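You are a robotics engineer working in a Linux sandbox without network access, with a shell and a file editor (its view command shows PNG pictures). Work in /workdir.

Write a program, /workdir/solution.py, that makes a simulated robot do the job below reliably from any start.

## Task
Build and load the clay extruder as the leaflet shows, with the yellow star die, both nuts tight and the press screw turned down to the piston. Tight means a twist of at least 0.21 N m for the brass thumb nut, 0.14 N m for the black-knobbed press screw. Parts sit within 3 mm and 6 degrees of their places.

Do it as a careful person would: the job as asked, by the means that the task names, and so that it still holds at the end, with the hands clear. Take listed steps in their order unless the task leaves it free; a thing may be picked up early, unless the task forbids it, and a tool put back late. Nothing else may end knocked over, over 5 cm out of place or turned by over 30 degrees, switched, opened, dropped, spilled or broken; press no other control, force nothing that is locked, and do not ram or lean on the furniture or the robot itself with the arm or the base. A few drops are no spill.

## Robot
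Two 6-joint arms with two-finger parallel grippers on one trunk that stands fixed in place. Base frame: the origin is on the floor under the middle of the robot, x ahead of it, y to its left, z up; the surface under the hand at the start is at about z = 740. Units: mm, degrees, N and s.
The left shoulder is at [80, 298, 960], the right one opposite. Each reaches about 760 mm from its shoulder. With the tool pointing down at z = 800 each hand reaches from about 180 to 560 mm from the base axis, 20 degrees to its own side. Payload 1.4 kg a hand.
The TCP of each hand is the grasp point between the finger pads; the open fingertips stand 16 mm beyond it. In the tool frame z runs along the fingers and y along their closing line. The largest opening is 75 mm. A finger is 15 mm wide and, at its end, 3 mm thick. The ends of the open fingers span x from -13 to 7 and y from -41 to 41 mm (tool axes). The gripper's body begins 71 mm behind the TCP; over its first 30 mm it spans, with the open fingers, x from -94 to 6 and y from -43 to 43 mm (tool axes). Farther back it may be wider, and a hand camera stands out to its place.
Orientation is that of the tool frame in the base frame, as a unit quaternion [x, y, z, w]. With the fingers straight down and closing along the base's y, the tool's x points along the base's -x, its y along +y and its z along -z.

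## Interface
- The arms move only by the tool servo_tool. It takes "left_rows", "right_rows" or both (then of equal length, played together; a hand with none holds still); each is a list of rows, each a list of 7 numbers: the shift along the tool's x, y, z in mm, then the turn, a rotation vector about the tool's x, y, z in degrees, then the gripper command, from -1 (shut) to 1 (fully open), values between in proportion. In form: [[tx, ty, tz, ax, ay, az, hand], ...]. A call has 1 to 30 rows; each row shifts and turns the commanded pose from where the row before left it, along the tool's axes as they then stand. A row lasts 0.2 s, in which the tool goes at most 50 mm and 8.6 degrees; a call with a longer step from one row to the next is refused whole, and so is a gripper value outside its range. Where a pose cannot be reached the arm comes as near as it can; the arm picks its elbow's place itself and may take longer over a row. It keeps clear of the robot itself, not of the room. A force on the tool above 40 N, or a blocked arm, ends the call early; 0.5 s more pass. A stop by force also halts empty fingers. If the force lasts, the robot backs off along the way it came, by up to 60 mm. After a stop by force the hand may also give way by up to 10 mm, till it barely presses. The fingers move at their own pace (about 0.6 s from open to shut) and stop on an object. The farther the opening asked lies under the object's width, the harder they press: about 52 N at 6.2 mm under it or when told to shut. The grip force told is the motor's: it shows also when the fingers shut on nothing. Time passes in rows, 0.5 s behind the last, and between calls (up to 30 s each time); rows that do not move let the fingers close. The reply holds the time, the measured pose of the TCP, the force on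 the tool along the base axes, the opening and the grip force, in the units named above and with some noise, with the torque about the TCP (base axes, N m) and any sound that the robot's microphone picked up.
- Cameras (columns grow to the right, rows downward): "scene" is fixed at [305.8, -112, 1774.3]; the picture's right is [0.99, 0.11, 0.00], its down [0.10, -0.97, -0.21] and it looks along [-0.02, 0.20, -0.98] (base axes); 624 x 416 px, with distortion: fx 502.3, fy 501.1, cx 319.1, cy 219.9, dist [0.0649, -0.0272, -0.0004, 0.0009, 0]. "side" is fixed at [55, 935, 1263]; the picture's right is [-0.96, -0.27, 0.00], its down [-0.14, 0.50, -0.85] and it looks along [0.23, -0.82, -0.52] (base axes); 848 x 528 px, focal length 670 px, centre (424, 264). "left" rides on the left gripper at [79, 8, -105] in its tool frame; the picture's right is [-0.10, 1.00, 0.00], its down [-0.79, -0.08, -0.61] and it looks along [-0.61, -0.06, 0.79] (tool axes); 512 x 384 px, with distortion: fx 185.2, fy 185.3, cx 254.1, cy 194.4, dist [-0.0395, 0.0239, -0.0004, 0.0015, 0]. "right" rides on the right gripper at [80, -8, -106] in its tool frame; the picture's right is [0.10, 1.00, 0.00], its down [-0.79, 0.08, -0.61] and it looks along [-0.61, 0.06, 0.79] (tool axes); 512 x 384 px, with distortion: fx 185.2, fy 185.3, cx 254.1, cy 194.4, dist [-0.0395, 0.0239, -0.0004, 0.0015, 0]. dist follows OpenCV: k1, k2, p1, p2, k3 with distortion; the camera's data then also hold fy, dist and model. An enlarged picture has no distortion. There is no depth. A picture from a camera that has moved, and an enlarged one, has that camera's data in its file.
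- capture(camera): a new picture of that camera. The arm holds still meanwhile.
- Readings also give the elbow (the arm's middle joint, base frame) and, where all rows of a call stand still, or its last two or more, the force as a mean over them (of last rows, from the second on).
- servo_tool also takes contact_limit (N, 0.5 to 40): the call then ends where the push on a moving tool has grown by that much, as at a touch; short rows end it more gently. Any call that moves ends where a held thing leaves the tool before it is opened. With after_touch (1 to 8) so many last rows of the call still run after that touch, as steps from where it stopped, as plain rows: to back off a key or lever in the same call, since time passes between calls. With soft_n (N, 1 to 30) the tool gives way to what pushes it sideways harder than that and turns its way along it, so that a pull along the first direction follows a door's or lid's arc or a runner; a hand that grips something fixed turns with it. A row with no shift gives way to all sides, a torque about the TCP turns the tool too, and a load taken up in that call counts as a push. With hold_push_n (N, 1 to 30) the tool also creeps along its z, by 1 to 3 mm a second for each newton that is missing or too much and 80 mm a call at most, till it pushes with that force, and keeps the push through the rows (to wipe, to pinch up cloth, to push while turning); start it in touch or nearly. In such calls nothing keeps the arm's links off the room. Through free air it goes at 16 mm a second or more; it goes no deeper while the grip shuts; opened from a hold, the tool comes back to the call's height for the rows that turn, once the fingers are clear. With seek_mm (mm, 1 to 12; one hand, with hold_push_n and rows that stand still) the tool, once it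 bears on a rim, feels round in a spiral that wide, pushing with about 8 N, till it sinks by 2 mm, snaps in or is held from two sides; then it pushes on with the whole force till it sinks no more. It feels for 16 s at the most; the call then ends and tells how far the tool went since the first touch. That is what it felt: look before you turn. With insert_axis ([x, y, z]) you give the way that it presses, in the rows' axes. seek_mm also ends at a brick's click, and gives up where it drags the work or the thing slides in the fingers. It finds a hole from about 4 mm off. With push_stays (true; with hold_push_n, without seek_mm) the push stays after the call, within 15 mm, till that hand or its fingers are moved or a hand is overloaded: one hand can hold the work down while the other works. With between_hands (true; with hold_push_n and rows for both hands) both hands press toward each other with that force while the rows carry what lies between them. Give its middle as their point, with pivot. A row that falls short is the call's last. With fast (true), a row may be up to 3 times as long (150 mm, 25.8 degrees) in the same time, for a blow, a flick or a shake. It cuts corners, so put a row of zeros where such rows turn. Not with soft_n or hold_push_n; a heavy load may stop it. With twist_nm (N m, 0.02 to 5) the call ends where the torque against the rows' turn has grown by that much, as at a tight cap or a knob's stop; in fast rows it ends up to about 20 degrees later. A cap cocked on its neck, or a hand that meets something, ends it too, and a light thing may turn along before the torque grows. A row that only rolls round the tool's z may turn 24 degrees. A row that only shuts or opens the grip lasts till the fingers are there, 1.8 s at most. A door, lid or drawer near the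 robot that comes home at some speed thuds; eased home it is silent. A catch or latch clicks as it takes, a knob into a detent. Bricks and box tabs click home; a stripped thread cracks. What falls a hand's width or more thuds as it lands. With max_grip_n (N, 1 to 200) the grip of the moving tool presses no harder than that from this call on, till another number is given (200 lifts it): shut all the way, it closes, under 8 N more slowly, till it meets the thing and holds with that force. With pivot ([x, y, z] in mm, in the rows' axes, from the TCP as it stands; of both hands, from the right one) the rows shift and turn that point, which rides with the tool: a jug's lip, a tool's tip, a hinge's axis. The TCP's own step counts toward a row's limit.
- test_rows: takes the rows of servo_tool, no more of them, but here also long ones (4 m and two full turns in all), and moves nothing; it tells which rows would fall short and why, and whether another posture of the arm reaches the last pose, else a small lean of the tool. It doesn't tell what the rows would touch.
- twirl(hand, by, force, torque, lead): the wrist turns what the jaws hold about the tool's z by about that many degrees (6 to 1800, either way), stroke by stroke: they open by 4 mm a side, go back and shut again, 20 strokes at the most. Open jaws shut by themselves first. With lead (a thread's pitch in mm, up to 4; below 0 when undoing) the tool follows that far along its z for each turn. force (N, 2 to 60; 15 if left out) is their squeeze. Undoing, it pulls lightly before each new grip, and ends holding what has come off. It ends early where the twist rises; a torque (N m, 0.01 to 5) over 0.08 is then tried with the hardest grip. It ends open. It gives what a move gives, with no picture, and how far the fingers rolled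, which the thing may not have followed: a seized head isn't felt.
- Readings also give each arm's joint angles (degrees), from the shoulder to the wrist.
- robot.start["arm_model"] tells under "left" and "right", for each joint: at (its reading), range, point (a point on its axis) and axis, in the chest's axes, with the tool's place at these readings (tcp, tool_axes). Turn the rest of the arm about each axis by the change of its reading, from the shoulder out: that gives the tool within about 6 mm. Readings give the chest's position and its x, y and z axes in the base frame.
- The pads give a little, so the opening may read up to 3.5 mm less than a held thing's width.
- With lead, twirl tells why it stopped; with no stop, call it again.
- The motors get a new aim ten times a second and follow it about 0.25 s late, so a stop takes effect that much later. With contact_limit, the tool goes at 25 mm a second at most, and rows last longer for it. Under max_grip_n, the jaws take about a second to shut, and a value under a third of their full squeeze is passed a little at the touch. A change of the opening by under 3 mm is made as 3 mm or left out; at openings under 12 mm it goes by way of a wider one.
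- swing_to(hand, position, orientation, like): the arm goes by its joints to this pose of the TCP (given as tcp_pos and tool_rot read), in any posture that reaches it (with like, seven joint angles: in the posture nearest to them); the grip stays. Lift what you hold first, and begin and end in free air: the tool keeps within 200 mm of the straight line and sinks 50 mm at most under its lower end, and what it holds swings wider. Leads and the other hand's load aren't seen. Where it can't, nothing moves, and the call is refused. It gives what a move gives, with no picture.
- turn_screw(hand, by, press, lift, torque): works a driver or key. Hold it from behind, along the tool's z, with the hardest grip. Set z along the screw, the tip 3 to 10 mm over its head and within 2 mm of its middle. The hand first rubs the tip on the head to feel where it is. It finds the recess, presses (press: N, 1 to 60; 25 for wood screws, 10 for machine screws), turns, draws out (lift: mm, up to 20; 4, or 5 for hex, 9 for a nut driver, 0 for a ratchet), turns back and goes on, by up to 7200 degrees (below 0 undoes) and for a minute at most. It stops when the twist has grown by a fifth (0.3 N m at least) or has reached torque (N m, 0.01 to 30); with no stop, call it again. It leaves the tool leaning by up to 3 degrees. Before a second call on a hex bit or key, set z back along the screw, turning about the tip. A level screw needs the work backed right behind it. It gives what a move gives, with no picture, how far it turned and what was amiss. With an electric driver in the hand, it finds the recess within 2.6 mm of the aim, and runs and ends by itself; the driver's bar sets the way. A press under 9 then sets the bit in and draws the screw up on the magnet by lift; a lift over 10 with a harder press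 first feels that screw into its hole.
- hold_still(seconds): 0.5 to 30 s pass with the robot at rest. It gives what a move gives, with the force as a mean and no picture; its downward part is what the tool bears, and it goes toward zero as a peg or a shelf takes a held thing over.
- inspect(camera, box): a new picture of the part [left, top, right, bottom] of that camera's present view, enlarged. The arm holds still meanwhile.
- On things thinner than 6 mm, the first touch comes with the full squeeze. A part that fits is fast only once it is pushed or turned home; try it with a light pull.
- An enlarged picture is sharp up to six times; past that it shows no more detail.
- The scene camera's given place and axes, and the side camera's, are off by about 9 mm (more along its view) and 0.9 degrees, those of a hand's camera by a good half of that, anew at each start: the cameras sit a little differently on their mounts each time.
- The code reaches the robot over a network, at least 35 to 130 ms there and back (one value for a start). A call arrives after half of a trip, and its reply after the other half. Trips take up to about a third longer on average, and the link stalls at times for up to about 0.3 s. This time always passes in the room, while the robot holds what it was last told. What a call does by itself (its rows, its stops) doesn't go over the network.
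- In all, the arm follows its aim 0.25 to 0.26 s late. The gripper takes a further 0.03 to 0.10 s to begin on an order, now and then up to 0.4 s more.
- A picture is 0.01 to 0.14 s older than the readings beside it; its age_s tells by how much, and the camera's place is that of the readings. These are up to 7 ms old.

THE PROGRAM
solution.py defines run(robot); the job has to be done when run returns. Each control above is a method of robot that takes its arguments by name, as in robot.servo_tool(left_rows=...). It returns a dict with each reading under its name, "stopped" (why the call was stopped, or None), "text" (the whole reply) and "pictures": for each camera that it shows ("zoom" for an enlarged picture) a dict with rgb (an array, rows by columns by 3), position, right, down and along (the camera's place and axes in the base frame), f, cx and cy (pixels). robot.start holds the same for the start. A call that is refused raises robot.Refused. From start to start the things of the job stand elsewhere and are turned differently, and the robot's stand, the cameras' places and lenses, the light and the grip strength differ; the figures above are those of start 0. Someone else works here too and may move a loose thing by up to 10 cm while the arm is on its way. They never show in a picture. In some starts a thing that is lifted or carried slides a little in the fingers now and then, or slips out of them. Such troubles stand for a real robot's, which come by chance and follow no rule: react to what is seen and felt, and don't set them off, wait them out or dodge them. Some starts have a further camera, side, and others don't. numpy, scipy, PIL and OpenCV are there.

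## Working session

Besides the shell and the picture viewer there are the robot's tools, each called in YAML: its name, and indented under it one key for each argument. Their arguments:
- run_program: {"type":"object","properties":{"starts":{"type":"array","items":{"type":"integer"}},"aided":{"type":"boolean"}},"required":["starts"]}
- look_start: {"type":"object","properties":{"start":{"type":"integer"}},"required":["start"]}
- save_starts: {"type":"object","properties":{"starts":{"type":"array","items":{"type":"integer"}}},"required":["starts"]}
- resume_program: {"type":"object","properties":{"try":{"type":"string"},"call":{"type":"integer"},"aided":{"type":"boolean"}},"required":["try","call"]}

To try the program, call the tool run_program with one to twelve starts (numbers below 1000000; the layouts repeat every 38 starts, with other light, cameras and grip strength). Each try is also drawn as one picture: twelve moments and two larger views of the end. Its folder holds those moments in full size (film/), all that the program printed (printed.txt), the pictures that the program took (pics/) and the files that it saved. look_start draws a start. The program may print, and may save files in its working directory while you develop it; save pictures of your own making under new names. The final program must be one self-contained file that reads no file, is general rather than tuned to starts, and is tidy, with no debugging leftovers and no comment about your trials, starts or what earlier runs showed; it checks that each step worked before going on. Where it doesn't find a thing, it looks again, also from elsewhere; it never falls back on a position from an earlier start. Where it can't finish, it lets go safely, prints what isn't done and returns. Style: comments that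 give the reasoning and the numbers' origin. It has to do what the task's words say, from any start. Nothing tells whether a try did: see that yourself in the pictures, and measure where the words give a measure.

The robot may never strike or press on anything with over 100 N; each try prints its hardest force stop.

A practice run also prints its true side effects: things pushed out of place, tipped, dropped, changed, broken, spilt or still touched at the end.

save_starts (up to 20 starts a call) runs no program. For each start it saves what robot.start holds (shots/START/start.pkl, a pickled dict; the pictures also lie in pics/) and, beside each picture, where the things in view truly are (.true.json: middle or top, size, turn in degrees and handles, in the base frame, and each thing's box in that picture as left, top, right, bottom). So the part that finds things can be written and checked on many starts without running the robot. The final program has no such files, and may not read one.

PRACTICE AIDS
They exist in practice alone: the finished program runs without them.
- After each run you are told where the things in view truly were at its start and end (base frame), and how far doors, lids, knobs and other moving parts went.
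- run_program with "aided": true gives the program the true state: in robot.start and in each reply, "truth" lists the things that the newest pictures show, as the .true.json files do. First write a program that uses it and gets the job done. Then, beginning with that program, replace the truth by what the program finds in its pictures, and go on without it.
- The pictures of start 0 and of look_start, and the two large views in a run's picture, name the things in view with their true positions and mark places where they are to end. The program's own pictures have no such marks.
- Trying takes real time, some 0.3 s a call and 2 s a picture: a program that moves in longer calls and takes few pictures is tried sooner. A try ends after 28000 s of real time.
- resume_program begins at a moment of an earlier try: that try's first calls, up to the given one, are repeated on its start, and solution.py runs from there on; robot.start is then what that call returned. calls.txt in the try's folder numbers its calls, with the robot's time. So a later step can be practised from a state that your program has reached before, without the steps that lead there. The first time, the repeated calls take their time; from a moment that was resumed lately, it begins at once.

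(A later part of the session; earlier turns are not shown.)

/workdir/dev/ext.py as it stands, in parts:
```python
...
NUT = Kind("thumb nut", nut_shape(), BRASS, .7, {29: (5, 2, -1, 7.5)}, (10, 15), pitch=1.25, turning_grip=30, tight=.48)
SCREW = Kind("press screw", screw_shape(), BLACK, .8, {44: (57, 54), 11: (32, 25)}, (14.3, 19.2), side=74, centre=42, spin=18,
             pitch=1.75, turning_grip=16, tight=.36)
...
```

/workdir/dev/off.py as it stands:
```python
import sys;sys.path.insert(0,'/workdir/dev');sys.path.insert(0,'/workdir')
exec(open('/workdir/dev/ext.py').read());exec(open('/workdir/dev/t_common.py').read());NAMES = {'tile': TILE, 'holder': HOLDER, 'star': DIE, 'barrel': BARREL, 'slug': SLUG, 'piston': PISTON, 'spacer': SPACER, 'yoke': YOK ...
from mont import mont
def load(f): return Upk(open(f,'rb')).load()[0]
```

```bash
cd /workdir; cat dev/strokes.py; python3 dev/strokes.py 036 | head -50; cat dev/slips.py; cat dev/lg.py
```

```text
import sys,re,glob,numpy as np
np.set_printoptions(precision=1,suppress=True,linewidth=200)
for f in sorted(glob.glob(f'/workdir/runs/{sys.argv[1]}_*/log.txt')):
    G=[]
    for l in open(f):
        n=lambda s:[float(x) for x in re.findall(r'-?\d+\.?\d*',s)]
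        if 'STROKES' in l: G.append(dict(h=l.split('STROKES')[1].split()[0],g=n(l.split('STROKES')[1]),e=[],s=[],t=[]))
        elif '    end ' in l: G[-1]['e'].append(n(l.split('end')[1])[:4])
        elif 'STROKE seen' in l: G[-1]['s'].append(n(l.split('seen')[1])[1:4])
        elif '   tight ' in l: G[-1]['t'].append(n(l.split('tight')[1])[:2])
    for g in G:
        e=np.array(g['e']);s=np.array(g['s']);t=np.array(g['t'] or [[0,0]])
        if len(e): print(f.split('/')[-2][4:],g['h'][0],'tilt',g['g'][5],'n',len(e),'endz',np.array([e[:,2].min(),np.median(e[:,2]),e[:,2].max()]),'xy',np.median(abs(e[:,:2]),0),'seen z',s[[0,-1],2],'drift',s[-1,:2]-s[0,:2],'tight',len(t),t[-1,0],t[-1,1].round())
start11 l tilt -7.5 n 18 endz [-2.3  2.3  3.6] xy [0.8 0.9] seen z [144.9 138.2] drift [-0.2  1.9] tight 14 0.51 -11.0
start11 r tilt -37.5 n 16 endz [-6.8 -4.3 -1.1] xy [1.7 2.6] seen z [144.7 138.6] drift [-2.9 -1.2] tight 104 0.07 -104.0
start11 r tilt -37.5 n 3 endz [-0.6  3.3  4.6] xy [1.2 2.4] seen z [139.  137.6] drift [ 0.1 -0.5] tight 29 0.52 -27.0
start11 l tilt -22.5 n 18 endz [-2.8 -1.5 -0.5] xy [1.7 2.3] seen z [138.5 128. ] drift [-1.2  0.2] tight 16 0.43 -13.0
start14 l tilt -22.5 n 19 endz [-4.7 -2.8  0.2] xy [0.3 1.8] seen z [143.2 132.7] drift [-8.3 -2.4] tight 14 0.48 -12.0
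start14 l tilt -52.5 n 18 endz [-3.4 -1.8 -0.3] xy [1.3 1.4] seen z [146.3 138.7] drift [0.4 0.6] tight 27 0.49 -25.0
start14 l tilt -45.0 n 18 endz [-1.9  2.5  4.2] xy [0.8 3.6] seen z [137.8 128.2] drift [-0.9 -2. ] tight 18 0.41 -16.0
start17 r tilt -22.5 n 18 endz [-1.2  1.9  2.7] xy [1.1 0.4] seen z [145.6 138. ] drift [-0.3  0.2] tight 40 0.48 -37.0
start17 r tilt -7.5 n 18 endz [-5.5 -4.3 -0.7] xy [3.  0.9] seen z [145.8 139. ] drift [-1.8 -1.2] tight 32 0.51 -29.0
start17 l tilt -37.5 n 18 endz [-4.  -0.2  2.4] xy [1.2 0.4] seen z [138.  127.6] drift [-0.3 -0.5] tight 15 0.52 -13.0
start39 l tilt -15.0 n 18 endz [1.  2.6 4.7] xy [0.2 0.8] seen z [144.8 137.9] drift [ 0.3 -0. ] tight 24 0.49 -21.0
start39 r tilt -22.5 n 19 endz [-1.2  0.6  2.4] xy [1.3 1.2] seen z [146.  137.9] drift [-0.4  0.9] tight 22 0.54 -19.0
start39 l tilt -37.5 n 18 endz [-4.8 -0.8  1.2] xy [2.5 3.7] seen z [136.8 126.9] drift [-1.   0.6] tight 14 0.38 -12.0
start4 l tilt -7.5 n 18 endz [-2.  -0.7  1.1] xy [1.  3.4] seen z [145.2 138.1] drift [-0.2  0.4] tight 21 0.51 -18.0
start4 r tilt -22.5 n 18 endz [-2.1  2.5  4.6] xy [1.8 0.8] seen z [145.9 138.3] drift [0.1 1.2] tight 32 0.52 -29.0
start4 l tilt -22.5 n 19 endz [-2.8 -1.6  0.4] xy [0.7 1.4] seen z [138.  128.5] drift [ 0.3 -0.3] tight 15 0.45 -12.0
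start41 l tilt -7.5 n 18 endz [-0.3  1.1  2.1] xy [1.7 0.8] seen z [145.  138.2] drift [0.1 1.8] tight 21 0.48 -18.0
start41 r tilt -22.5 n 18 endz [-2.6  1.2  3.4] xy [1.9 1.4] seen z [145.4 138.6] drift [ 2.7 -1.6] tight 18 0.48 -15.0
start41 l tilt -22.5 n 18 endz [-1.7  1.6  3.4] xy [0.8 2.1] seen z [137.7 127.4] drift [ 1.  -0.1] tight 16 0.39 -14.0
start47 l tilt -7.5 n 18 endz [-4.6 -3.2 -2.6] xy [0.6 1.4] seen z [144.1 137.1] drift [0.7 1.9] tight 18 0.49 -15.0
start47 l tilt -7.5 n 19 endz [-0.7  3.1  4.9] xy [1.  2.3] seen z [145.  137.8] drift [-0.6  0.9] tight 12 0.49 -9.0
start47 l tilt -15.0 n 18 endz [-2.  -0.1  1.3] xy [2.  1.6] seen z [137.5 127. ] drift [ 0.1 -0.3] tight 15 0.48 -12.0
start48 r tilt -22.5 n 20 endz [-4.5  5.3 10.7] xy [4.  2.7] seen z [145.3 138.1] drift [ 0.5 -1. ] tight 34 0.48 -31.0
start48 r tilt -7.5 n 19 endz [-1.7 -0.3  1.3] xy [0.4 0.7] seen z [145.  136.9] drift [0.6 0.5] tight 17 0.5 -14.0
start48 l tilt -37.5 n 18 endz [-4.2  1.4  4.8] xy [1.2 1.6] seen z [137.2 127.7] drift [-0.4  0.3] tight 2 0.38 -0.0
start54 l tilt -22.5 n 18 endz [-4.1 -2.6 -0.9] xy [0.4 1.9] seen z [145.8 139.2] drift [-1.3 -0.2] tight 20 0.53 -17.0
start54 l tilt -30.0 n 19 endz [-6.5 -3.7 -0.5] xy [1.4 0.7] seen z [144.8 137.2] drift [-0.3 -0.5] tight 15 0.48 -13.0
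start54 l tilt -30.0 n 18 endz [-3.1 -0.4  2.2] xy [1.4 3.2] seen z [138.1 128.3] drift [-0.3 -0.6] tight 14 0.55 -11.0
start56 l tilt -7.5 n 19 endz [-1.6  2.9  6.4] xy [1.1 0.8] seen z [145.4 137.7] drift [0.4 0.7] tight 38 0.5 -35.0
start56 l tilt -7.5 n 19 endz [-4.  -1.1 -0.4] xy [1.1 2. ] seen z [145.1 137.7] drift [-0.3  1.5] tight 15 0.49 -12.0
start56 l tilt -15.0 n 18 endz [-0.2  2.   5.4] xy [1.  2.1] seen z [137.9 128.5] drift [-0.6 -1.6] tight 16 0.41 -14.0
start7 l tilt -22.5 n 18 endz [-1.6  0.1  1.2] xy [1.1 0.8] seen z [144.6 137.5] drift [-2.4  2.5] tight 51 0.51 -48.0
start7 l tilt -45.0 n 18 endz [-4.8  1.7  4. ] xy [1.9 0.7] seen z [145.5 138.3] drift [-2.  -0.4] tight 21 0.48 -19.0
start7 l tilt -45.0 n 18 endz [-3.1 -2.   0.1] xy [3.6 3.6] seen z [136.9 128.3] drift [-1.1 -1.7] tight 16 0.45 -14.0
import sys,re,glob,numpy as np
for d in sorted(glob.glob(f'/workdir/runs/{sys.argv[1]}_start*')):
    part=None;out=[]
    for l in open(d+'/log.txt'):
        m=re.match(r'\[(\d+) (\d+)s \d+r\] +(.*)',l)
        if not m: continue
        n,t,r=m.groups()
        if r.startswith('ROUTE'): part=re.match(r'ROUTE (.*?) (left|right)',r).group(1).split()[-1]
        if r.startswith('gripped'): tg=int(t); g=r.split()[1:3]
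        if r.startswith('hand'):
            v=[float(x) for x in re.findall(r'-?\d+\.?\d*',r)]
            if v[2]>v[1]+.04 or v[1]<.4: out.append(f'{n} {part} +{int(t)-tg}s w{v[0]} s{v[1]}/{v[2]} foot{np.round(v[-3:],1)} rot{np.round(v[6:9],1)}')
        if 'left the tool' in r or 'slipped' in r: out.append(f'{n} {part} +{int(t)-tg}s DROP')
    print(d.split('/')[-1]); print('\n'.join('   '+o for o in out)) if out else 0
"""lg.py run from to : log lines between call numbers; lg.py run : only headlines"""
import sys,re
L=open(f'/workdir/runs/{sys.argv[1]}/log.txt').read().split('\n')
def cl(l): return re.sub(r' +',' ',re.sub(r'^\[(\d+) (\d+)s \d+r\]',r'\1',l)).replace('[ ','[').replace(' ]',']').replace('np.float64','')[:int(sys.argv[4]) if len(sys.argv)>4 else 190]
for l in L:
    m=re.match(r'\[(\d+) ',l)
    if len(sys.argv)>3:
        if not m or int(sys.argv[2])<=int(m[1])<=int(sys.argv[3]): 
            if l: print(cl(l))
    elif re.search('ROUTE|PUSH|SEEK|SETBACK|SOUND|placed|STROKES|Trace|Error',l): print(cl(l))
```

```bash
cd /workdir; grep -n "STROKE\|   end\|stop " runs/036_start14/log.txt | cut -c1-190 | sed -n 1,60p
```

```text
484:[667 913s 1453r] STROKES left 4.96 [ -3.83   0.    21.92   0.   -22.5    0.  ] 45
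485:[671 925s 1460r] STROKE seen 0.69 [ -1.19   0.49 143.19  -0.1    0.23  34.69]
488:[676 931s 1464r] STROKE seen 0.68 [ -0.67   1.04 143.15  -0.24   0.11  34.71]
489:[678 939s 1487r]     end [-0.23 -0.66 -1.04] -119.9 27.4 [-4.  -0.1 -0.2] [-0.05 -0.12  0.03]
490:[681 945s 1493r] STROKE seen 0.74 [ -0.6    0.91 142.39  -0.1    0.09  34.71]
491:[683 952s 1516r]     end [-0.34  0.73 -1.12] -119.63 28.9 [-3.3  0.5  0.4] [ 0.06 -0.07  0.05]
492:[686 958s 1522r] STROKE seen 0.74 [ -0.25   0.98 142.22  -0.16   0.08  34.71]
493:[688 966s 1548r]     end [ 0.19 -3.35 -1.26] -120.13 27.2 [ 0.1 -1.5  2.7] [ 0.08 -0.15  0.03]
494:[691 971s 1553r] STROKE seen 0.66 [ -0.36   1.29 141.77  -0.22   0.09  34.72]
495:[693 980s 1579r]     end [ 0.   -3.97  0.04] -119.97 27.0 [-7.3  0.4  0.3] [ 0.05 -0.31  0.06]
496:[696 986s 1587r] STROKE seen 0.75 [ -0.45   1.45 140.95  -0.11   0.09  34.73]
497:[698 995s 1613r]     end [-0.22 -1.8  -1.91] -119.73 28.9 [ 1.4 -0.5  0.4] [ 0.02 -0.1   0.06]
498:[701 1000s 1619r] STROKE seen 0.73 [ -0.06   1.1  140.54  -0.12   0.04  34.72]
499:[703 1009s 1644r]     end [ 0.06 -4.02 -1.1 ] -119.77 27.0 [-4.7  0.1  0.4] [ 0.03 -0.03  0.06]
500:[706 1015s 1651r] STROKE seen 0.74 [ -0.18   1.72 140.12  -0.13   0.08  34.74]
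501:[708 1023s 1678r]     end [-0.07 -2.79 -0.97] -119.68 28.7 [ 0.3 -1.4  0.9] [-0.01 -0.09  0.11]
502:[711 1029s 1685r] STROKE seen 0.66 [ -0.23   1.34 140.01  -0.22   0.16  34.73]
503:[713 1037s 1708r]     end [-0.39 -1.43 -2.85] -119.39 28.9 [-3.7 -0.2  0. ] [ 0.02 -0.04  0.04]
504:[716 1042s 1713r] STROKE seen 0.75 [ -0.33   1.47 139.23  -0.1    0.11  34.74]
505:[718 1052s 1743r]     end [-0.31 -1.69 -2.96] -119.86 27.4 [-0.3 -1.1  0.3] [ 0.02 -0.13  0.07]
506:[721 1058s 1748r] STROKE seen 0.73 [ -0.22   2.34 139.12  -0.12   0.09  34.77]
507:[723 1067s 1773r]     end [-0.08 -3.19 -2.16] -119.81 28.7 [-4.3 -0.4 -0.5] [ 0.   -0.01  0.08]
508:[726 1072s 1778r] STROKE seen 0.69 [ -0.1    1.86 139.02  -0.16   0.11  34.76]
509:[728 1081s 1802r]     end [-0.61 -2.02 -3.15] -119.84 28.7 [-6.2 -0.8 -0.2] [ 0.03 -0.13  0.07]
510:[731 1087s 1809r] STROKE seen 0.71 [ -0.16   1.54 138.32  -0.13   0.1   34.75]
511:[733 1095s 1836r]     end [-0.56 -2.41 -3.85] -119.83 27.4 [-5.3 -0.4  0.4] [ 0.08 -0.27  0.04]
512:[736 1102s 1845r] STROKE seen 0.74 [ -0.29   1.64 137.6   -0.11   0.12  34.75]
513:[738 1110s 1869r]     end [-0.52 -1.1  -2.8 ] -119.82 28.7 [-4.3  0.3  0.7] [ 0.04 -0.06  0.06]
514:[741 1115s 1876r] STROKE seen 0.69 [ -0.18   1.74 137.7   -0.2    0.11  34.76]
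515:[743 1125s 1906r]     end [ 0.06 -4.62 -3.54] -120.09 27.2 [-5.1 -0.6  0.6] [ 0.06 -0.22  0.04]
516:[746 1131s 1916r] STROKE seen 0.74 [ -0.22   1.12 136.95  -0.13   0.03  34.75]
517:[748 1139s 1945r]     end [-0.36 -1.09 -3.45] -119.77 28.7 [-4.  -1.2 -0.3] [ 0.01 -0.12  0.04]
518:[751 1145s 1957r] STROKE seen 0.71 [ -0.65   1.49 136.53  -0.22   0.1   34.75]
519:[753 1154s 1988r]     end [ 0.03 -1.24 -4.58] -119.62 28.5 [-3.8  0.3  0.1] [0.02 0.   0.03]
520:[756 1159s 2001r] STROKE seen 0.73 [ -0.5    1.25 136.39  -0.21   0.1   34.75]
521:[758 1168s 2042r]     end [-0.39 -0.73 -4.69] -119.98 27.4 [-4.3 -0.1  0.1] [ 0.04 -0.19  0.12]
522:[761 1174s 2059r] STROKE seen 0.76 [ -0.63   1.15 135.51  -0.09   0.06  34.75]
523:[763 1182s 2090r]     end [-0.35  0.23 -3.7 ] -118.86 28.9 [-2.7 -0.4 -0.3] [0.06 0.06 0.09]
524:[766 1188s 2109r] STROKE seen 0.65 [ -7.9    0.01 131.9   -0.05  -0.05  34.67]
526:[768 1190s 2118r]    stop the left arm was stopped: stopped in row 3 (left hand): the torque grew by the amount asked; the commanded pose is now the measured one
527:[768 1190s 2118r]     end [2.42 3.18 0.21] -2.78 27.2 [-3.9  1.5 -3.5] [ 0.13  0.08 -0.07]
528:[771 1193s 2122r] STROKE seen 0.73 [ -9.52  -1.94 132.69  -0.19  -0.02  34.65]
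566:[829 1263s 2256r] STROKES left 7.62 [ -7.93   0.    19.57   0.   -52.5    0.  ] 30
567:[831 1268s 2260r] STROKE seen 0.68 [  0.21  -0.05 146.28  -0.14  -0.04 -58.21]
570:[835 1272s 2264r] STROKE seen 0.57 [  0.85   1.6  146.07  -0.12  -0.02 -58.18]
571:[837 1281s 2295r]     end [-0.33 -1.16 -0.62] -119.8 27.2 [-6.4  0.3  0.3] [ 0.1  -0.1   0.11]
572:[840 1287s 2302r] STROKE seen 0.62 [  1.53   0.55 145.39  -0.5    0.02 -58.21]
573:[842 1296s 2330r]     end [-1.33 -2.87 -0.27] -120.05 28.5 [ 3.6 -0.7  3.3] [0.09 0.04 0.08]
574:[845 1301s 2337r] STROKE seen 0.62 [  1.41   0.08 145.26  -0.08  -0.24 -58.21]
575:[847 1310s 2367r]     end [-1.69 -1.93 -1.73] -119.49 28.9 [-3.7 -0.6  0.8] [0.02 0.04 0.03]
576:[850 1316s 2372r] STROKE seen 0.61 [  1.56   0.11 144.63  -0.26  -0.04 -58.21]
577:[852 1324s 2399r]     end [-1.69 -1.06 -0.51] -119.77 27.2 [-5.  -0.2  0.3] [0.05 0.   0.02]
578:[855 1330s 2408r] STROKE seen 0.64 [  1.29   0.97 144.33  -0.21  -0.04 -58.19]
579:[857 1339s 2437r]     end [-1.28 -2.78 -2.29] -119.65 28.9 [-4.   0.  -0.5] [0.03 0.12 0.05]
580:[860 1344s 2443r] STROKE seen 0.58 [  1.13   0.06 144.08  -0.01  -0.03 -58.19]
581:[862 1352s 2468r]     end [-1.58 -1.27 -1.81] -119.98 28.7 [-4.5  0.   0.1] [ 0.03 -0.01  0.05]
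582:[865 1358s 2475r] STROKE seen 0.63 [  1.     0.65 143.43  -0.29  -0.14 -58.18]
583:[867 1367s 2504r]     end [-1.21 -1.31 -1.06] -119.77 27.2 [-5.4 -0.5  1. ] [0.13 0.01 0.04]
584:[870 1373s 2511r] STROKE seen 0.69 [  0.64   0.89 143.24   0.18  -0.23 -58.16]
585:[872 1382s 2541r]     end [-0.79 -1.94 -2.55] -119.45 28.7 [-1.6 -1.   1.7] [0.05 0.23 0.07]
```

```bash
cd /workdir; for d in runs/029_* runs/036_*; do echo "$(basename $d): $(grep -E 'ROUTE press|SETBACK.*(screw)|placed press' $d/log.txt | sed -E 's/^\[([0-9]+) [0-9]+s [0-9]+r\]/\1/; s/ +/ /g; s/press screw//; s/\[[^]]*\]//g' | cut -c1-60 | tr '\n' '|' | cut -c1-420)"; done
```

```text
029_start11: 705 ROUTE  left 6.85 44.0   True|708 SETBACK the  is not where it was|724 ROUTE  left 6.49 14.3   False|732 SETBACK the fingers missed the |751 ROUTE  left 6.47 14.3   False|760 SETBACK the fingers missed the |779 ROUTE  left 5.87 14.3   False|788 SETBACK the fingers missed the |804 ROUTE  left 6.38 14.3   False|817 SETBACK the fingers missed the |836 ROUTE  left 6.44 14.3   False|844 SETBACK the fingers missed the |
029_start12: 701 ROUTE  left 6.82 44.0   True|737 placed  56.5 0.61 281.2 |
029_start13: 712 ROUTE  left 5.64 44.0   True|758 placed  55.2 0.63 311.0 |
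029_start14: 
029_start16: 778 ROUTE  right 9.14 44.0   True|834 placed  56.1 0.61 288.4 |
029_start17: 
029_start3: 744 ROUTE  right 1.78 11.0   False|765 ROUTE  left 2.19 44.0   True|796 placed  56.3 0.58 308.6 |
029_start4: 63 ROUTE  left 0.62 44.0   False|641 ROUTE  right 0.66 11.0   False|667 ROUTE  left 0.66 44.0   False|671 ROUTE  right 0.49 44.0   False|691 ROUTE  left 0.29 44.0   False|714 ROUTE  left 0.37 44.0   False|733 ROUTE  left 0.37 44.0   False|772 ROUTE  left 0.37 44.0   False|791 ROUTE  left 0.37 44.0   False|810 ROUTE  left 0.37 44.0   False|830 ROUTE  left 0.37 44.0   False|849 ROUTE  left 0.37 44.0   False|868 ROUTE  
029_start6: 
029_start7: 751 ROUTE  right 5.37 44.0   True|754 SETBACK the  is not where it was|766 ROUTE  right 12.21 44.0   True|803 SETBACK no grip takes the  to its place|814 SETBACK no grip takes the  to its place|825 SETBACK no grip takes the  to its place|836 SETBACK no grip takes the  to its place|847 SETBACK no grip takes the  to its place|858 SETBACK no grip takes the  to its place|869 SETBACK no grip takes the  to its place|880 SE
029_start8: 698 ROUTE  right 1.97 11.0   False|717 ROUTE  left 1.79 44.0   True|722 ROUTE  left 2.08 44.0   True|753 placed  56.5 0.55 300.0 |
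029_start9: 743 ROUTE  right 7.35 44.0   True|746 SETBACK the  is not where it was|758 ROUTE  right 12.74 44.0   True|760 ROUTE  right 9.88 44.0   True|800 ROUTE  right 12.47 44.0   True|802 ROUTE  right 9.84 44.0   True|837 placed  56.5 0.65 294.6 |
036_start11: 950 ROUTE  left 6.5 14.3   False|970 ROUTE  left 1.98 44.0   True|1005 placed  55.9 0.63 289.4 |
036_start14: 961 ROUTE  right 19.2 14.3   True|1004 ROUTE  left 3.17 44.0   True|1045 placed  56.4 0.54 293.4 |
036_start17: 824 ROUTE  right 0.39 44.0   False|848 ROUTE  left 2.18 44.0   True|887 placed  55.4 0.59 290.8 |
036_start39: 800 ROUTE  right 1.45 44.0   False|803 ROUTE  right 2.52 44.0   False|828 ROUTE  left 2.42 44.0   True|868 placed  56.6 0.62 299.8 |
036_start4: 66 ROUTE  left 0.62 44.0   False|794 ROUTE  right 2.83 44.0   True|829 placed  56.3 0.59 298.2 |
036_start41: 745 ROUTE  right 1.93 11.0   False|767 ROUTE  left 2.15 44.0   True|805 placed  56.2 0.62 289.4 |
036_start47: 716 ROUTE  right 0.85 44.0   False|737 ROUTE  left 1.97 44.0   True|774 placed  56.0 0.67 290.8 |
036_start48: 764 ROUTE  right 1.42 44.0   False|783 ROUTE  left 1.98 44.0   True|824 placed  55.5 0.61 291.0 |
036_start54: 749 ROUTE  left 1.09 11.0   False|768 ROUTE  left 2.27 44.0   True|800 placed  55.1 0.55 295.4 |
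036_start56: 809 ROUTE  right 15.44 14.3   True|838 SETBACK the  does not catch its thread|854 SETBACK the  does not catch its thread|877 ROUTE  right 0.71 44.0   False|903 ROUTE  left 3.03 44.0   True|938 placed  56.8 0.54 290.0 |
036_start6: 
036_start7: 812 ROUTE  right 1.29 44.0   False|854 ROUTE  right 15.38 14.3   True|902 ROUTE  left 6.63 11.0   False|927 ROUTE  right 3.54 44.0   True|966 placed  56.7 0.67 306.6 |
```

```bash
cd /workdir; python3 dev/lg.py 036_start56 | grep -v change | cut -c1-150; python3 dev/lg.py 036_start14 | cut -c1-150
```

```text
67 ROUTE white tile left 4.79 50 [-1.31 0. 20.89 0. -7.5 0.] [-1.31 0. 30.89] True
105 placed white tile 52.8 0.63 168.0 [0.01 0.05 0.48 0.02 0.08 0.08]
111 ROUTE die holder left 0.04 58 [-0. 0. 17.9 0. -0. 0.] [-80. 270. 17.9] False
129 ROUTE die holder left 3.94 58 [-1. 0. 18.95 0. -30. 0.] [0.15 0.37 61.25] True
169 placed die holder 70.6 0.65 396.8 [0.73 -0.42 1. 0.49 -0.01 179.8]
174 ROUTE yellow star die left 3.9 46 [-1.31 0. 22.59 0. -7.5 0.] [-0.85 0.56 71.51] True
210 placed yellow star die 48.8 0.59 157.6 [-0.61 1.24 0.3 -0.26 -0.18 0.15]
215 ROUTE barrel left 0.58 55 [-1.31 0. 51.39 0. -7.5 0.] [0.73 2.1 105.35] True
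244 placed barrel 68.0 0.64 316.4 [-0.54 0.96 -0.91 0.6 0.25 -75.07]
249 ROUTE clay slug left 8.63 38 [7.07 0. 39.56 0. 45. 0.] [0.46 7.38 132.29] True
280 placed clay slug 50.2 0.56 136.8 [-0.36 0.21 0.47 -1.44 -3.33 90.11]
284 ROUTE piston left 4.0 38.6 [-2.59 0. 30.3 0. -15. 0.] [-3.3 0.99 132.4] True
316 placed piston 50.2 0.56 156.4 [-0.29 -0.18 0.03 -0.01 -0.1 -15.05]
319 ROUTE spacer left 1.36 15.6 [-1.31 0. 64.39 0. -7.5 0.] [-0.59 57.7 118.51] True
349 placed spacer 28.1 0.56 172.0 [-0.13 -0.84 0.6 -0.3 -0.25 -14.89]
354 ROUTE spacer left 1.48 15.6 [-2.59 0. 64.8 0. -15. 0.] [-2.43 -57.14 119.14] True
388 placed spacer 27.4 0.63 176.0 [0.28 -0.35 0.57 -0.32 0.08 -15.11]
393 ROUTE yoke left 6.41 36 [18.69 0. 18.39 0. -7.5 0.] [0.62 -19.54 146.11] True
439 SETBACK the yoke does not go in
461 placed yoke 48.8 0.65 389.2 [-0.62 -0.37 0.41 0.01 0.29 179.95]
464 ROUTE thumb nut left 0.23 29 [-1.31 0. 21.39 0. -7.5 0.] [-0.7 56.02 166.81] True
498 placed thumb nut 41.6 0.63 182.4 [-0.21 0.74 -0.29 0.06 0.27 -9.71]
499 STROKES left 1.98 [-1.31 0. 21.39 0. -7.5 0.] 60
647 ROUTE thumb nut left 0.82 29 [-3.83 0. 21.92 0. -22.5 0.] [-2.49 -57.42 167.64] True
681 placed thumb nut 40.6 0.59 182.4 [-0.06 0.38 -0.08 0.96 0.58 -39.46]
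682 STROKES left 2.04 [-1.31 0. 21.39 0. -7.5 0.] 30
809 ROUTE press screw right 15.44 14.3 [0. 29.2 64.85 -90. -0. 0.] [-5.93 -27.63 202.9] True
838 SETBACK the press screw does not catch its thread
854 SETBACK the press screw does not catch its thread
877 ROUTE press screw right 0.71 44.0 [-9.91 0. 64.18 -0. -97.5 -0.] [-122.41 -272.41 31.54] False
903 ROUTE press screw left 3.03 44.0 [-5. 0. 73.75 0. -30. 0.] [-6.38 2.62 212.36] True
938 placed press screw 56.8 0.54 290.0 [-1.04 0.98 -0.69 0.61 0.91 -21.76]
939 STROKES left 0.6 [-2.59 0. 73.8 0. -15. 0.] 45
66 ROUTE white tile left 4.92 50 [-3.83 0. 21.42 0. -22.5 0.] [-3.83 0. 31.42] True
147 placed white tile 52.8 0.71 168.0 [-2.37 0.3 1.04 -0.01 2.77 0.05]
147 SETBACK the white tile does not sit right
168 placed white tile 52.8 0.67 168.0 [-2.11 0.21 0.45 0.08 2.81 0.]
168 ROUTE white tile left 16.16 50 [-7.07 0. 20.06 0. -45. 0.] [-7.44 -0.07 30.11] True
180 PUSH white tile [-1.5 2.08 18.67] [-90. 0. 0.] -1.91
218 ROUTE white tile left 12.24 50 [-7.07 0. 20.06 0. -45. 0.] [-7.44 -0.07 30.11] True
275 placed white tile 53.8 0.65 117.6 [-0.85 0.02 0.17 -0.22 -0.22 -0.44]
281 ROUTE die holder left 7.0 58 [-1. 0. 18.95 0. -30. 0.] [0.53 1.61 61.55] True
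321 placed die holder 71.6 0.71 388.0 [-0.2 -0.67 0.02 -0.21 -0.19 -179.89]
326 ROUTE yellow star die left 4.65 46 [-3.83 0. 23.12 0. -22.5 0.] [-3.6 -0.03 73.61] True
358 placed yellow star die 52.4 0.65 157.0 [0.09 0.9 0.08 -0.13 -0.3 0.]
363 ROUTE barrel left 1.96 55 [-5. 0. 51.75 0. -30. 0.] [-3.96 0.14 106.48] True
394 placed barrel 67.3 0.72 364.0 [-0.2 0.95 -0.58 -0.05 0.45 -0.16]
399 ROUTE clay slug left 8.76 38 [-8.66 0. 37.49 0. -60. 0.] [-7.54 2.6 130.51] True
439 placed clay slug 50.2 0 0 [-0.04 -0.86 0.61 -0.1 0.08 -14.78]
443 ROUTE piston left 5.49 38.6 [-6.09 0. 29.79 0. -37.5 0.] [-5.45 1.98 132.83] True
476 placed piston 50.9 0.6 135.6 [-1.08 -0.26 -0.03 -0.24 -0.13 -15.11]
479 ROUTE spacer left 1.98 15.6 [-3.83 0. 64.92 0. -22.5 0.] [-2.71 58.47 119.39] True
516 placed spacer 27.9 0.74 176.0 [0.58 -0.45 -0.03 -0.08 0.38 -15.23]
521 ROUTE spacer left 2.55 15.6 [-5. 0. 64.75 0. -30. 0.] [-3.29 -53.22 118.44] True
551 placed spacer 27.9 0.55 176.0 [0.78 -0.87 0.29 -0.26 0.49 -29.94]
556 ROUTE yoke left 8.67 36 [-25. 0. 18.75 0. -30. 0.] [0.92 25.83 147.48] True
627 placed yoke 48.5 0.67 391.2 [-1.1 -0.11 -0.2 1.24 -0.33 179.9]
630 ROUTE thumb nut right 5.91 29 [-7.93 0. 19.57 0. -52.5 0.] [-3.63 50.62 165.85] True
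666 placed thumb nut 42.8 0.78 211.6 [1.04 0.94 -0.03 -0.16 -0.11 34.68]
667 STROKES left 4.96 [-3.83 0. 21.92 0. -22.5 0.] 45
793 ROUTE thumb nut left 1.91 29 [-5. 0. 21.75 0. -30. 0.] [-3.72 -55.42 170.14] True
828 placed thumb nut 41.6 0.64 192.4 [0.04 -0.64 -0.08 0.69 0.38 -58.2]
829 STROKES left 7.62 [-7.93 0. 19.57 0. -52.5 0.] 30
961 ROUTE press screw right 19.2 14.3 [0. 29.2 64.85 -90. -0. 0.] [-6.41 -28.02 203.23] True
989 SOUND ['heard: thud']
989 SETBACK the right arm was stopped: stopped in row 4 (right hand): the held thing left the tool; the commanded pose is now the measured one
1004 ROUTE press screw left 3.17 44.0 [-5. 0. 73.75 0. -30. 0.] [0.82 0.47 214.73] True
1045 placed press screw 56.4 0.54 293.4 [-1.39 2.89 0.6 1.38 0.95 -42.31]
1046 STROKES left 3.64 [-7.07 0. 72.56 0. -45. 0.] 45
```

```bash
cd /workdir; python3 dev/lg.py 036_start56 393 461 150 | grep -v change
```

```text
393 ROUTE yoke left 6.41 36 [18.69 0. 18.39 0. -7.5 0.] [0.62 -19.54 146.11] True
395 measure yoke 0.73 212.6 [0.92 -0.27 0.39] 0.3
399 settled 3 [0.36 1.1 -1.24 -0.22 0.05 0.11]
403 settled 1 [1.04 -0.38 0.88 -0.14 -0.28 -0.06]
404 gripped 36 35.6 [-1.13 0.42 -0.74 -0.08 -0.31 0.07]
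409 hand 35.6 0.61 0.6 [1.06 0.15 0.23 -0.1 0.69 0.35] foot [1.24 0.3 -0.01]
411 stand 0.56 156.2 [0.64 0.01 0.14 0.03 0.17 0.13]
411 seat [0.68 -0.32 0.12 0. 0.17 0.06] off [0. 0.]
412 settled 1 [-0.64 -0.12 -2.79 -0.08 0.55 0.03]
413 press [0. 0. -6.5] [0 0 0] foot [-0.52 -0.29 -3.78] turn [0.16 0.15 0.06] [0.8 -0.9 -3.]
414 press [0. 0. -6.5] [0 0 0] foot [-0.18 0.04 -0.41] turn [0.16 0.28 -0.3] [2.7 0.1 0.7]
415 press [1.5 -0.02 -1.] [0.3 0. -2.5] foot [0.28 -0.18 -0.51] turn [0.18 0.24 -0.01] [-2.9 -0.9 -1.7]
416 press [1.5 0.11 -1.] [0.8 0. -2.5] foot [0.1 -0.24 -0.46] turn [-0.01 -0.1 0.06] [-3.6 1.8 -2.8]
417 press [1.5 0.14 -1.] [1.3 0. -2.5] foot [-0.03 -0.5 -0.55] turn [-0.05 -0.12 0.08] [-2.7 1.2 -1.2]
418 press [1.5 0.3 -1.] [1.8 0. -2.5] foot [-0.24 0.17 -0.66] turn [0.01 -0.24 -0.01] [-3.4 0.1 -2.6]
419 press [-1.88 0.7 -1.] [-1.74 0. -2.5] foot [-2.13 0.65 -2.21] turn [0.19 0.01 0.12] [3.9 -2.9 -3.]
420 press [2.25 0.41 -1.] [1.38 0. -2.5] foot [-0.5 0.81 -2.5] turn [0. -0.37 0.] [-1.5 0.4 -1.8]
421 press [2.25 0.31 -1.] [1.88 0. -2.5] foot [-0.86 0.64 -2.7] turn [-0.19 -0.58 0.12] [-3.3 1.2 -1.9]
422 press [2.25 0.42 -1.] [2.38 0. -2.5] foot [-0.95 0.81 -2.66] turn [-0.2 -0.64 0.05] [-3.4 0.2 -3.4]
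423 press [2.25 0.31 -1.] [2.88 0. -2.5] foot [-1.12 0.55 -2.75] turn [-0.2 -0.67 0.07] [-3.7 1.4 -3.5]
424 press [-2.4 -1.13 -1.] [-2.2 0. -2.5] foot [-2.19 -0.31 -2.45] turn [0.04 -0.22 0.16] [4.1 -1.3 -2.7]
425 press [2.4 -0.61 -1.] [1.68 0. -2.5] foot [-0.32 -0.26 -2.7] turn [-0.1 -0.37 0.07] [-4.9 2.1 -3.]
426 press [2.4 -0.64 -1.] [2.18 0. -2.5] foot [-0.57 -0.84 -2.54] turn [-0.14 -0.45 0.07] [-2.8 0.9 -2.5]
427 press [2.4 -0.3 -1.] [2.68 0. -2.5] foot [-0.56 -0.05 -2.71] turn [-0.14 -0.51 0.05] [-4.2 1.2 -4.4]
428 press [2.4 -0.77 -1.] [3. 0. -2.5] foot [-0.65 -0.29 -2.61] turn [-0.25 -0.49 0.14] [-7.8 1.2 -4.7]
429 press [-2.4 1.77 -1.] [-2.2 0. -2.5] foot [-2.41 0.4 -2.34] turn [0.13 0.09 0.06] [2.2 -1.4 -3.7]
430 press [2.4 1.36 -1.] [1.68 0. -2.5] foot [-0.14 0.25 -2.58] turn [-0.13 -0.36 0.06] [-5.9 2. -1.9]
431 press [2.4 1.45 -1.] [2.18 0. -2.5] foot [-0.36 0.1 -2.41] turn [-0.17 -0.53 0.1] [-2.2 -0.3 -1.7]
432 press [2.4 1.54 -1.] [2.68 0. -2.5] foot [-0.69 0.22 -2.5] turn [-0.14 -0.65 0.04] [-1.2 -1.2 -1.]
433 press [2.4 1.47 -1.] [3. 0. -2.5] foot [-0.92 0.36 -2.65] turn [-0.11 -0.73 -0.01] [-7.5 0.8 -5.1]
434 press [-2.4 -1.82 -1.] [-2.2 0. -2.5] foot [-1.89 -0.8 -2.01] turn [0.02 0.12 0.26] [5.7 -2.5 -4.7]
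435 press [2.4 -1.12 -1.] [1.68 0. -2.5] foot [-0.37 -0.49 -2.66] turn [-0.18 -0.46 0.04] [-4.5 1.6 -2.8]
436 press [2.4 -1.31 -1.] [2.18 0. -2.5] foot [-0.7 0.19 -2.63] turn [-0.22 -0.58 -0.01] [-4.1 1. -3.3]
437 press [2.4 -1.71 -1.] [2.68 0. -2.5] foot [-0.95 -0.57 -2.79] turn [-0.17 -0.76 0.14] [-4. 1.2 -4.]
438 press [2.4 -1.26 -1.] [3. 0. -2.5] foot [-0.88 -0.68 -2.32] turn [-0.29 -0.63 0.19] [1.3 -0.5 -2.6]
439 press [-2.4 0.41 -1.] [-2.2 0. -2.5] foot [-2.12 0.17 -2.34] turn [0.27 0.34 0.13] [0.4 -0.6 -3.]
439 SETBACK the yoke does not go in
443 hand 35.6 0.6 0.61 [1.63 0.22 0.26 -0.08 -0.99 0.4] foot [0.13 0.08 0.61]
445 stand 0.65 149.2 [-0.15 -1.96 0.17 -0.26 0.18 -0.15]
445 seat [-0.16 -2.15 0.13 -0.27 0.18 -0.21] off [0. 0.]
450 settled 5 [-0.11 0.41 -0.16 0.51 -0.15 -0.05]
451 press [0. 0. -6.5] [0 0 0] foot [1.04 0.3 -4.16] turn [0.35 0.13 -0.06] [1.8 -0.6 -2.5]
452 press [0. 0. -6.5] [0 0 0] foot [1.04 0.02 0.37] turn [0.1 0.45 0.03] [1.5 -1. 3.1]
453 press [-1.5 -0.01 -1.] [-0.3 0. -2.5] foot [1.32 -0.13 0.82] turn [0.17 0.75 0.06] [4.9 -0.9 0.9]
454 press [-1.5 0.08 -1.] [-0.8 0. -2.5] foot [-1.6 0.13 -0.71] turn [-0.23 0.03 0.09] [2.1 -0.1 -3.4]
455 press [1.88 0.72 -1.] [0.77 0. -2.5] foot [0. 1.32 -5.12] turn [-0.43 -0.79 -0.05] [-6.3 2.9 -5.4]
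456 lower 127.69 [0. 0.] [0.14 -0.5 129.25] [6. -2.3 -2.]
461 stand 0.66 327.2 [0.18 -0.62 0.19 -0.07 0.08 -0.1]
461 placed yoke 48.8 0.65 389.2 [-0.62 -0.37 0.41 0.01 0.29 179.95]
```

```bash
cd /workdir; python3 dev/lg.py 036_start14 556 627 130 | grep -v change | awk 'NR<22 || NR>44'; for s in 17 41; do python3 dev/lg.py 036_start$s 0 2000 260 | grep -E "SURVEY|SETBACK|SEEK"; done
```

```text
556 ROUTE yoke left 8.67 36 [-25. 0. 18.75 0. -30. 0.] [0.92 25.83 147.48] True
559 measure yoke 0.75 213.6 [0.41 -0.12 0.28] 0.17
560 settled 0 [2.37 -0.14 -0.46 0.13 -0.36 -0.07]
563 settled 1 [-0.01 -1.69 -0.27 -0.21 0.15 0.07]
564 gripped 36 35.3 [-0.96 -1.13 0.86 0.18 -0.05 -0.19]
569 hand 35.3 0.64 0.65 [-0.7 -0.33 -0.22 0.06 -0.1 -0.16] foot [-0.76 -0.33 -0.24]
571 stand 0.64 352.8 [1.03 3.55 0.8 0.5 -0.05 0.23]
571 seat [1.1 3.45 0.75 0.51 -0.07 0.23] off [0. 0.]
576 settled 5 [-0.83 0.07 0.1 0.09 -0.96 0.41]
577 press [0. 0. -6.5] [0 0 0] foot [2.79 0.35 -1.04] turn [0.18 0.96 0.35] [0.1 -0.1 -2.9]
578 press [-2.5 -0.21 -1.] [-0.3 0. -2.5] foot [-1.53 0.13 -0.99] turn [0. 0.34 0.21] [2.4 -0.3 -2.1]
579 press [3.12 1.25 -1.] [0.45 0. -2.5] foot [0.97 1. -1.45] turn [-0.03 -0.1 0.1] [-5.1 0.2 -1.2]
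580 press [3.12 0.73 -1.] [0.95 0. -2.5] foot [3.34 0.12 -1.55] turn [-0.05 -0.23 0.13] [-2.9 1.8 0.2]
581 press [-3.75 1.26 -1.] [-0.86 0. -2.5] foot [-1.65 1.23 -1.4] turn [0.16 0.45 0.11] [-1. 0.6 -1.4]
582 press [-3.75 0.6 -1.] [-1.01 0. -2.5] foot [-6.46 0.59 -0.54] turn [-0.13 -0.45 0.17] [2.8 -0.8 -0.2]
583 press [4. -1.68 -1.] [0.91 0. -2.5] foot [4.07 0.79 -1.37] turn [-0.14 -0.32 -0.06] [-5.8 2. -2.6]
584 press [-4. -1.81 -1.] [-0.84 0. -2.5] foot [-2.36 -1.31 -0.89] turn [0.05 0.31 0.11] [7.7 -1.2 -0.8]
585 press [4. 3.45 -1.] [0.8 0. -2.5] foot [4.08 1.6 -1.79] turn [-0.02 -0.23 0.38] [-7. 0.3 -3.1]
586 press [-4. 1.71 -1.] [-0.77 0. -2.5] foot [-1.99 1.63 -1.18] turn [0.2 0.53 0.27] [5.2 -1.2 -0.4]
587 press [-4. 1.69 -1.] [-0.92 0. -2.5] foot [-5.36 2.19 -0.72] turn [0.06 -0.22 0.06] [1.7 -1.1 -1.4]
588 press [4. -3.98 -1.] [0.85 0. -2.5] foot [3.9 -1.38 -1.18] turn [-0.27 -0.02 -0.02] [-4.5 1.9 -3.]
612 press [-2.4 3.38 -1.] [-3. 0. -2.5] foot [-0.96 -3.07 -0.05] turn [0.74 0.16 0.46] [3.3 -3.8 -1.3]
613 press [2.4 0.24 -1.] [2.2 0. -2.5] foot [0.58 -1.45 -0.44] turn [0.62 -0.39 -0.14] [-6.8 0.9 -2.6]
614 press [2.4 -0.73 -1.] [2.7 0. -2.5] foot [0.66 -3.17 -0.22] turn [0.62 -0.69 -0.06] [-1.6 1.5 1.6]
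615 press [2.4 0.3 -1.] [3. 0. -2.5] foot [0.44 -1.54 -0.24] turn [0.56 -0.5 -0.22] [0.4 1.2 2.]
616 press [-2.4 -0.67 -1.] [-2.2 0. -2.5] foot [-0.52 -2.05 0.06] turn [0.65 0.28 -0.11] [7.7 -2.4 -1.2]
617 press [-2.4 -0.37 -1.] [-2.7 0. -2.5] foot [-1.31 -0.89 0.05] turn [0.56 0.21 -0.22] [4.2 -2. -2.7]
618 press [2.4 0.53 -1.] [2. 0. -2.5] foot [0.38 -1.93 -6.14] turn [-0.1 -0.68 0.23] [2.1 0. -0.7]
619 lower 128.0 [0. 0.] [-1.22 0.67 127.69] [5. -1.9 -2.1]
620 lower 128.0 [0.61 -0.34] [-2.05 0.64 127.68] [-0.9 -0.8 -2.]
621 lower 128.0 [1.28 -0.55] [-3.16 0.92 127.88] [-1.5 -2.2 -1.6]
627 stand 0.69 311.6 [0.36 1.38 0.73 0.33 -0.07 -0.23]
627 placed yoke 48.5 0.67 391.2 [-1.1 -0.11 -0.2 1.24 -0.33 179.9]
15 SURVEY [('die holder', array([-164., 334., 0.]), 1), ('yoke', array([-27., -215., 0.]), 0), ('barrel', array([-40., 166., 0.]), 0), ('spacer', array([55., 161., 0.]), 1), ('spacer', array([55., 231., 0.]), 1), ('white tile', array([-137., 117., 0.]), 1), ('
161 SURVEY [('yoke', array([-27., -215., 0.]), 0), ('barrel', array([-40., 166., 0.]), 0), ('spacer', array([55., 161., 0.]), 1), ('spacer', array([55., 231., 0.]), 1), ('clay slug', array([88., 305., 0.]), 1), ('yellow star die', array([-100., -76., 0.]), 0),
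204 SETBACK the barrel is not where it was
220 SURVEY [('yoke', array([-27., -215., 0.]), 0), ('spacer', array([55., 161., 0.]), 1), ('spacer', array([55., 231., 0.]), 1), ('clay slug', array([88., 305., 0.]), 1), ('thumb nut', array([83., -264., 0.]), 0), ('thumb nut', array([-175., -240., 0.]), 0), (
301 SETBACK the piston is not to be seen
312 SURVEY [('yoke', array([-27., -215., 0.]), 0), ('spacer', array([55., 161., 0.]), 1), ('spacer', array([55., 231., 0.]), 1), ('thumb nut', array([83., -264., 0.]), 0), ('thumb nut', array([-175., -240., 0.]), 0), ('press screw', array([114., -267., -8.]), 
318 SEEK piston 82 3 [(0.31, 95, array([-8., 1., 119.]), 39), (0.28, 102, array([-12., 4., 124.]), 36), (0.25, 99, array([-11., 3., 121.]), 40), (0.23, 98, array([-9., 1., 120.]), 44)] 
326 SURVEY [('yoke', array([-27., -215., 0.]), 0), ('spacer', array([55., 161., 0.]), 1), ('spacer', array([55., 231., 0.]), 1), ('thumb nut', array([83., -264., 0.]), 0), ('thumb nut', array([-175., -240., 0.]), 0), ('press screw', array([114., -267., -8.]), 
332 SURVEY [('yoke', array([-27., -215., 0.]), 0), ('spacer', array([55., 161., 0.]), 1), ('spacer', array([55., 231., 0.]), 1), ('thumb nut', array([83., -264., 0.]), 0), ('thumb nut', array([-175., -240., 0.]), 0), ('press screw', array([114., -267., -8.]), 
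339 SURVEY [('yoke', array([-27., -215., 0.]), 0), ('spacer', array([55., 161., 0.]), 1), ('spacer', array([55., 231., 0.]), 1), ('thumb nut', array([83., -264., 0.]), 0), ('thumb nut', array([-175., -240., 0.]), 0), ('press screw', array([114., -267., -8.]), 
346 SURVEY [('yoke', array([-27., -215., 0.]), 0), ('spacer', array([55., 161., 0.]), 1), ('spacer', array([55., 231., 0.]), 1), ('thumb nut', array([83., -264., 0.]), 0), ('thumb nut', array([-175., -240., 0.]), 0), ('press screw', array([114., -267., -8.]), 
15 SURVEY [('die holder', array([-118., 390., -2.]), 8), ('yoke', array([-85., -198., 0.]), 0), ('barrel', array([-142., 148., 0.]), 0), ('spacer', array([55., 231., 0.]), 0), ('spacer', array([55., 161., 0.]), 0), ('white tile', array([-135., -72., 0.]), 0), 
148 SETBACK the yellow star die is not to be seen
159 SURVEY [('yoke', array([-85., -198., 0.]), 0), ('barrel', array([-142., 148., 0.]), 0), ('spacer', array([55., 231., 0.]), 0), ('spacer', array([55., 161., 0.]), 0), ('clay slug', array([8., 270., 0.]), 0), ('piston', array([131., 255., -12.]), 0), ('thumb
```

```bash
cd /workdir; cat dev/tsv.py | head -40; cat dev/sv.py | head -40; grep -E "SURVEY" runs/036_start17/log.txt | tail -1 | cut -c1-700; python3 dev/lg.py 036_start17 198 232 200 | grep -v change | cut -c1-200; ls runs/036_start17/fits | grep -E "^020[0-9].*jpg"
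```

```text
exec(open('/workdir/dev/sv.py').read())
ims=[]; res={}
_fp=Survey.find_part
def fp(self,*a):
    f=_fp(self,*a)
    if f: SC[f.pose.tobytes()]=f.score
    return f
Survey.find_part=fp; SC={}
for s in map(int,sys.argv[1:]) if sys.argv[1:] else sorted(SURV):
    d=survey_data(s); t=time.process_time(); stand=Thing(STAND); S=Survey(d['views'],d['camera'],stand)
    cl=S.find_clutter(); n0=len(S.spots)
    for c in cl+[Thing(Shape(BLOCK))]: S.claim(c)
    S.claim(stand,20); n1=len(S.spots); out=[]
    found=S.find_parts([st.kind for st in STEPS],[stand,Thing(Shape(BLOCK))])
    for p in found:
        k=p.kind; sc=SC[p.place.tobytes()]
        kk,c,tr=min([x for x in d['parts'] if x[0] is k],key=lambda x:norm(x[1]-p.middle))
        e=p.middle-c; tl=lean(p.place); dt=min(abs(tl-tr['tilt']),abs(180-tl-tr['tilt']) if k.two_ended or tr['tilt']>60 else 999)
        res.setdefault(k.name,[]).append(sc)
        if norm(e)>4 or dt>5 or sc<.45: out.append(f"{k.name} {sc:.2f} e{e.round()} tilt {tl:.0f}/{tr['tilt']}")
    print(s,n0,n1,len(S.spots),f'{time.process_time()-t:.1f}s clutter',len(cl),'parts',len(found),' | '.join(out),flush=True)
    pickle.dump(([(p.kind.name,p.place) for p in found],[(c.shape.solids[0].low,c.shape.solids[0].high,c.place) for c in cl]),open(f'/tmp/found{s}.pkl','wb'))
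    im=np.clip(S.image[...,::-1],0,255).astype(np.uint8).copy(); eye=d['camera'][:3,3]
    def px(P): P=eye+(P-eye)*((eye[2]-8)/(eye[2]-P[:,2]))[:,None]; return ((P[:,:2]-S.LOW)/S.STEP)[:,::-1].round().astype(int)
    for p in found+cl:
        for u in px(apply(p.place,p.shape.skin if len(p.shape.skin) else p.shape.corners)): cv2.circle(im,tuple(u),0 if p in found else 1 if len(p.shape.skin) else 4,(0,255,0),-1)
    for u in px(np.array(S.spots).reshape(-1,3)): cv2.circle(im,tuple(u),4,(255,0,255),-1)
    cv2.imwrite(f'/tmp/sv{s}.png',im)
print({k:(round(float(min(v)),2),round(float(np.median(v)),2)) for k,v in res.items()})
exec(open('/workdir/dev/off.py').read())
import glob
def mkview(t): 
    png,f,c=t; return View(dict(rgb=cv2.imdecode(png,1),f=f,cx=c[0]+.5,cy=c[1]+.5))
SURV={int(f.split('start')[1].split('/')[0]):f for f in sorted(glob.glob('/workdir/runs/0*/survey.pkl'))}
def survey_data(s):
    d=pickle.load(open(SURV[s],'rb')); d['views']=[mkview(v) for v in d['views']]
    S=np.mean([t['centre'] for t in d['truth'] if 'spacer' in t['name']],0)-(55,195,37)
    d['S']=S; d['parts']=[(k,np.array(t['centre'])-S,t) for t in d['truth'] for n,k in NAMES.items() if n in t['name']]
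    return d
def close_data(s):
    out=[]
    for c in pickle.load(open(SURV[s].replace('survey','close'),'rb')):
        out.append((c['name'],c['middle'],Sight([mkview(c['views'][0])],c['camera'],c['doubt'],[Thing(finger_shape(round(c['width'])),c['tool'])])))
    return out
[346 475s 610r] SURVEY [('yoke', array([ -27., -215.,    0.]), 0), ('spacer', array([ 55., 161.,   0.]), 1), ('spacer', array([ 55., 231.,   0.]), 1), ('thumb nut', array([  83., -264.,    0.]), 0), ('thumb nut', array([-175., -240.,    0.]), 0), ('press screw', array([ 114., -267.,   -8.]), 74), ('piston', array([ 17., 307.,   0.]), 0)] 4
200 CHECKPOINT yellow star die
202 ROUTE barrel right 0.89 55 [-3.83 0. 51.92 0. -22.5 0.] [-2.06 -3.18 105.68] True
204 measure barrel 0.13 170.2 [10.98 4. 0.7] 179.42
204 askew 0.25 189.2 [23.7 21.95 -1.13] 90.99
204 SETBACK the barrel is not where it was
220 SURVEY [('yoke', array([-27., -215., 0.]), 0), ('spacer', array([55., 161., 0.]), 1), ('spacer', array([55., 231., 0.]), 1), ('clay slug', array([88., 305., 0.]), 1), ('thumb nut', array([83., -26
220 ROUTE barrel left 0.93 55 [-3.83 0. 51.92 0. -22.5 0.] [-2.09 3.44 105.7] True
222 measure barrel 0.76 184.4 [1.57 -0.53 -0.16] 0.07
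223 settled 0 [0.35 -0.14 -0.56 0.14 0.35 -0.26]
231 settled 6 [-0.21 0.01 -1.33 0.05 -0.34 0.04]
232 gripped 55 54.3 [0.68 0.07 1.16 0.04 -0.34 -0.06]
0204_70_barrel.jpg
0204_71_barrel.jpg
0204_72_barrel.jpg
0204_73_barrel.jpg
0204_74_barrel.jpg
0204_75_barrel.jpg
0204_76_barrel.jpg
0204_77_barrel.jpg
0204_78_barrel.jpg
0204_79_barrel.jpg
0204_80_barrel.jpg
0204_81_barrel.jpg
0204_82_barrel.jpg
0204_83_barrel.jpg
0204_84_barrel.jpg
```

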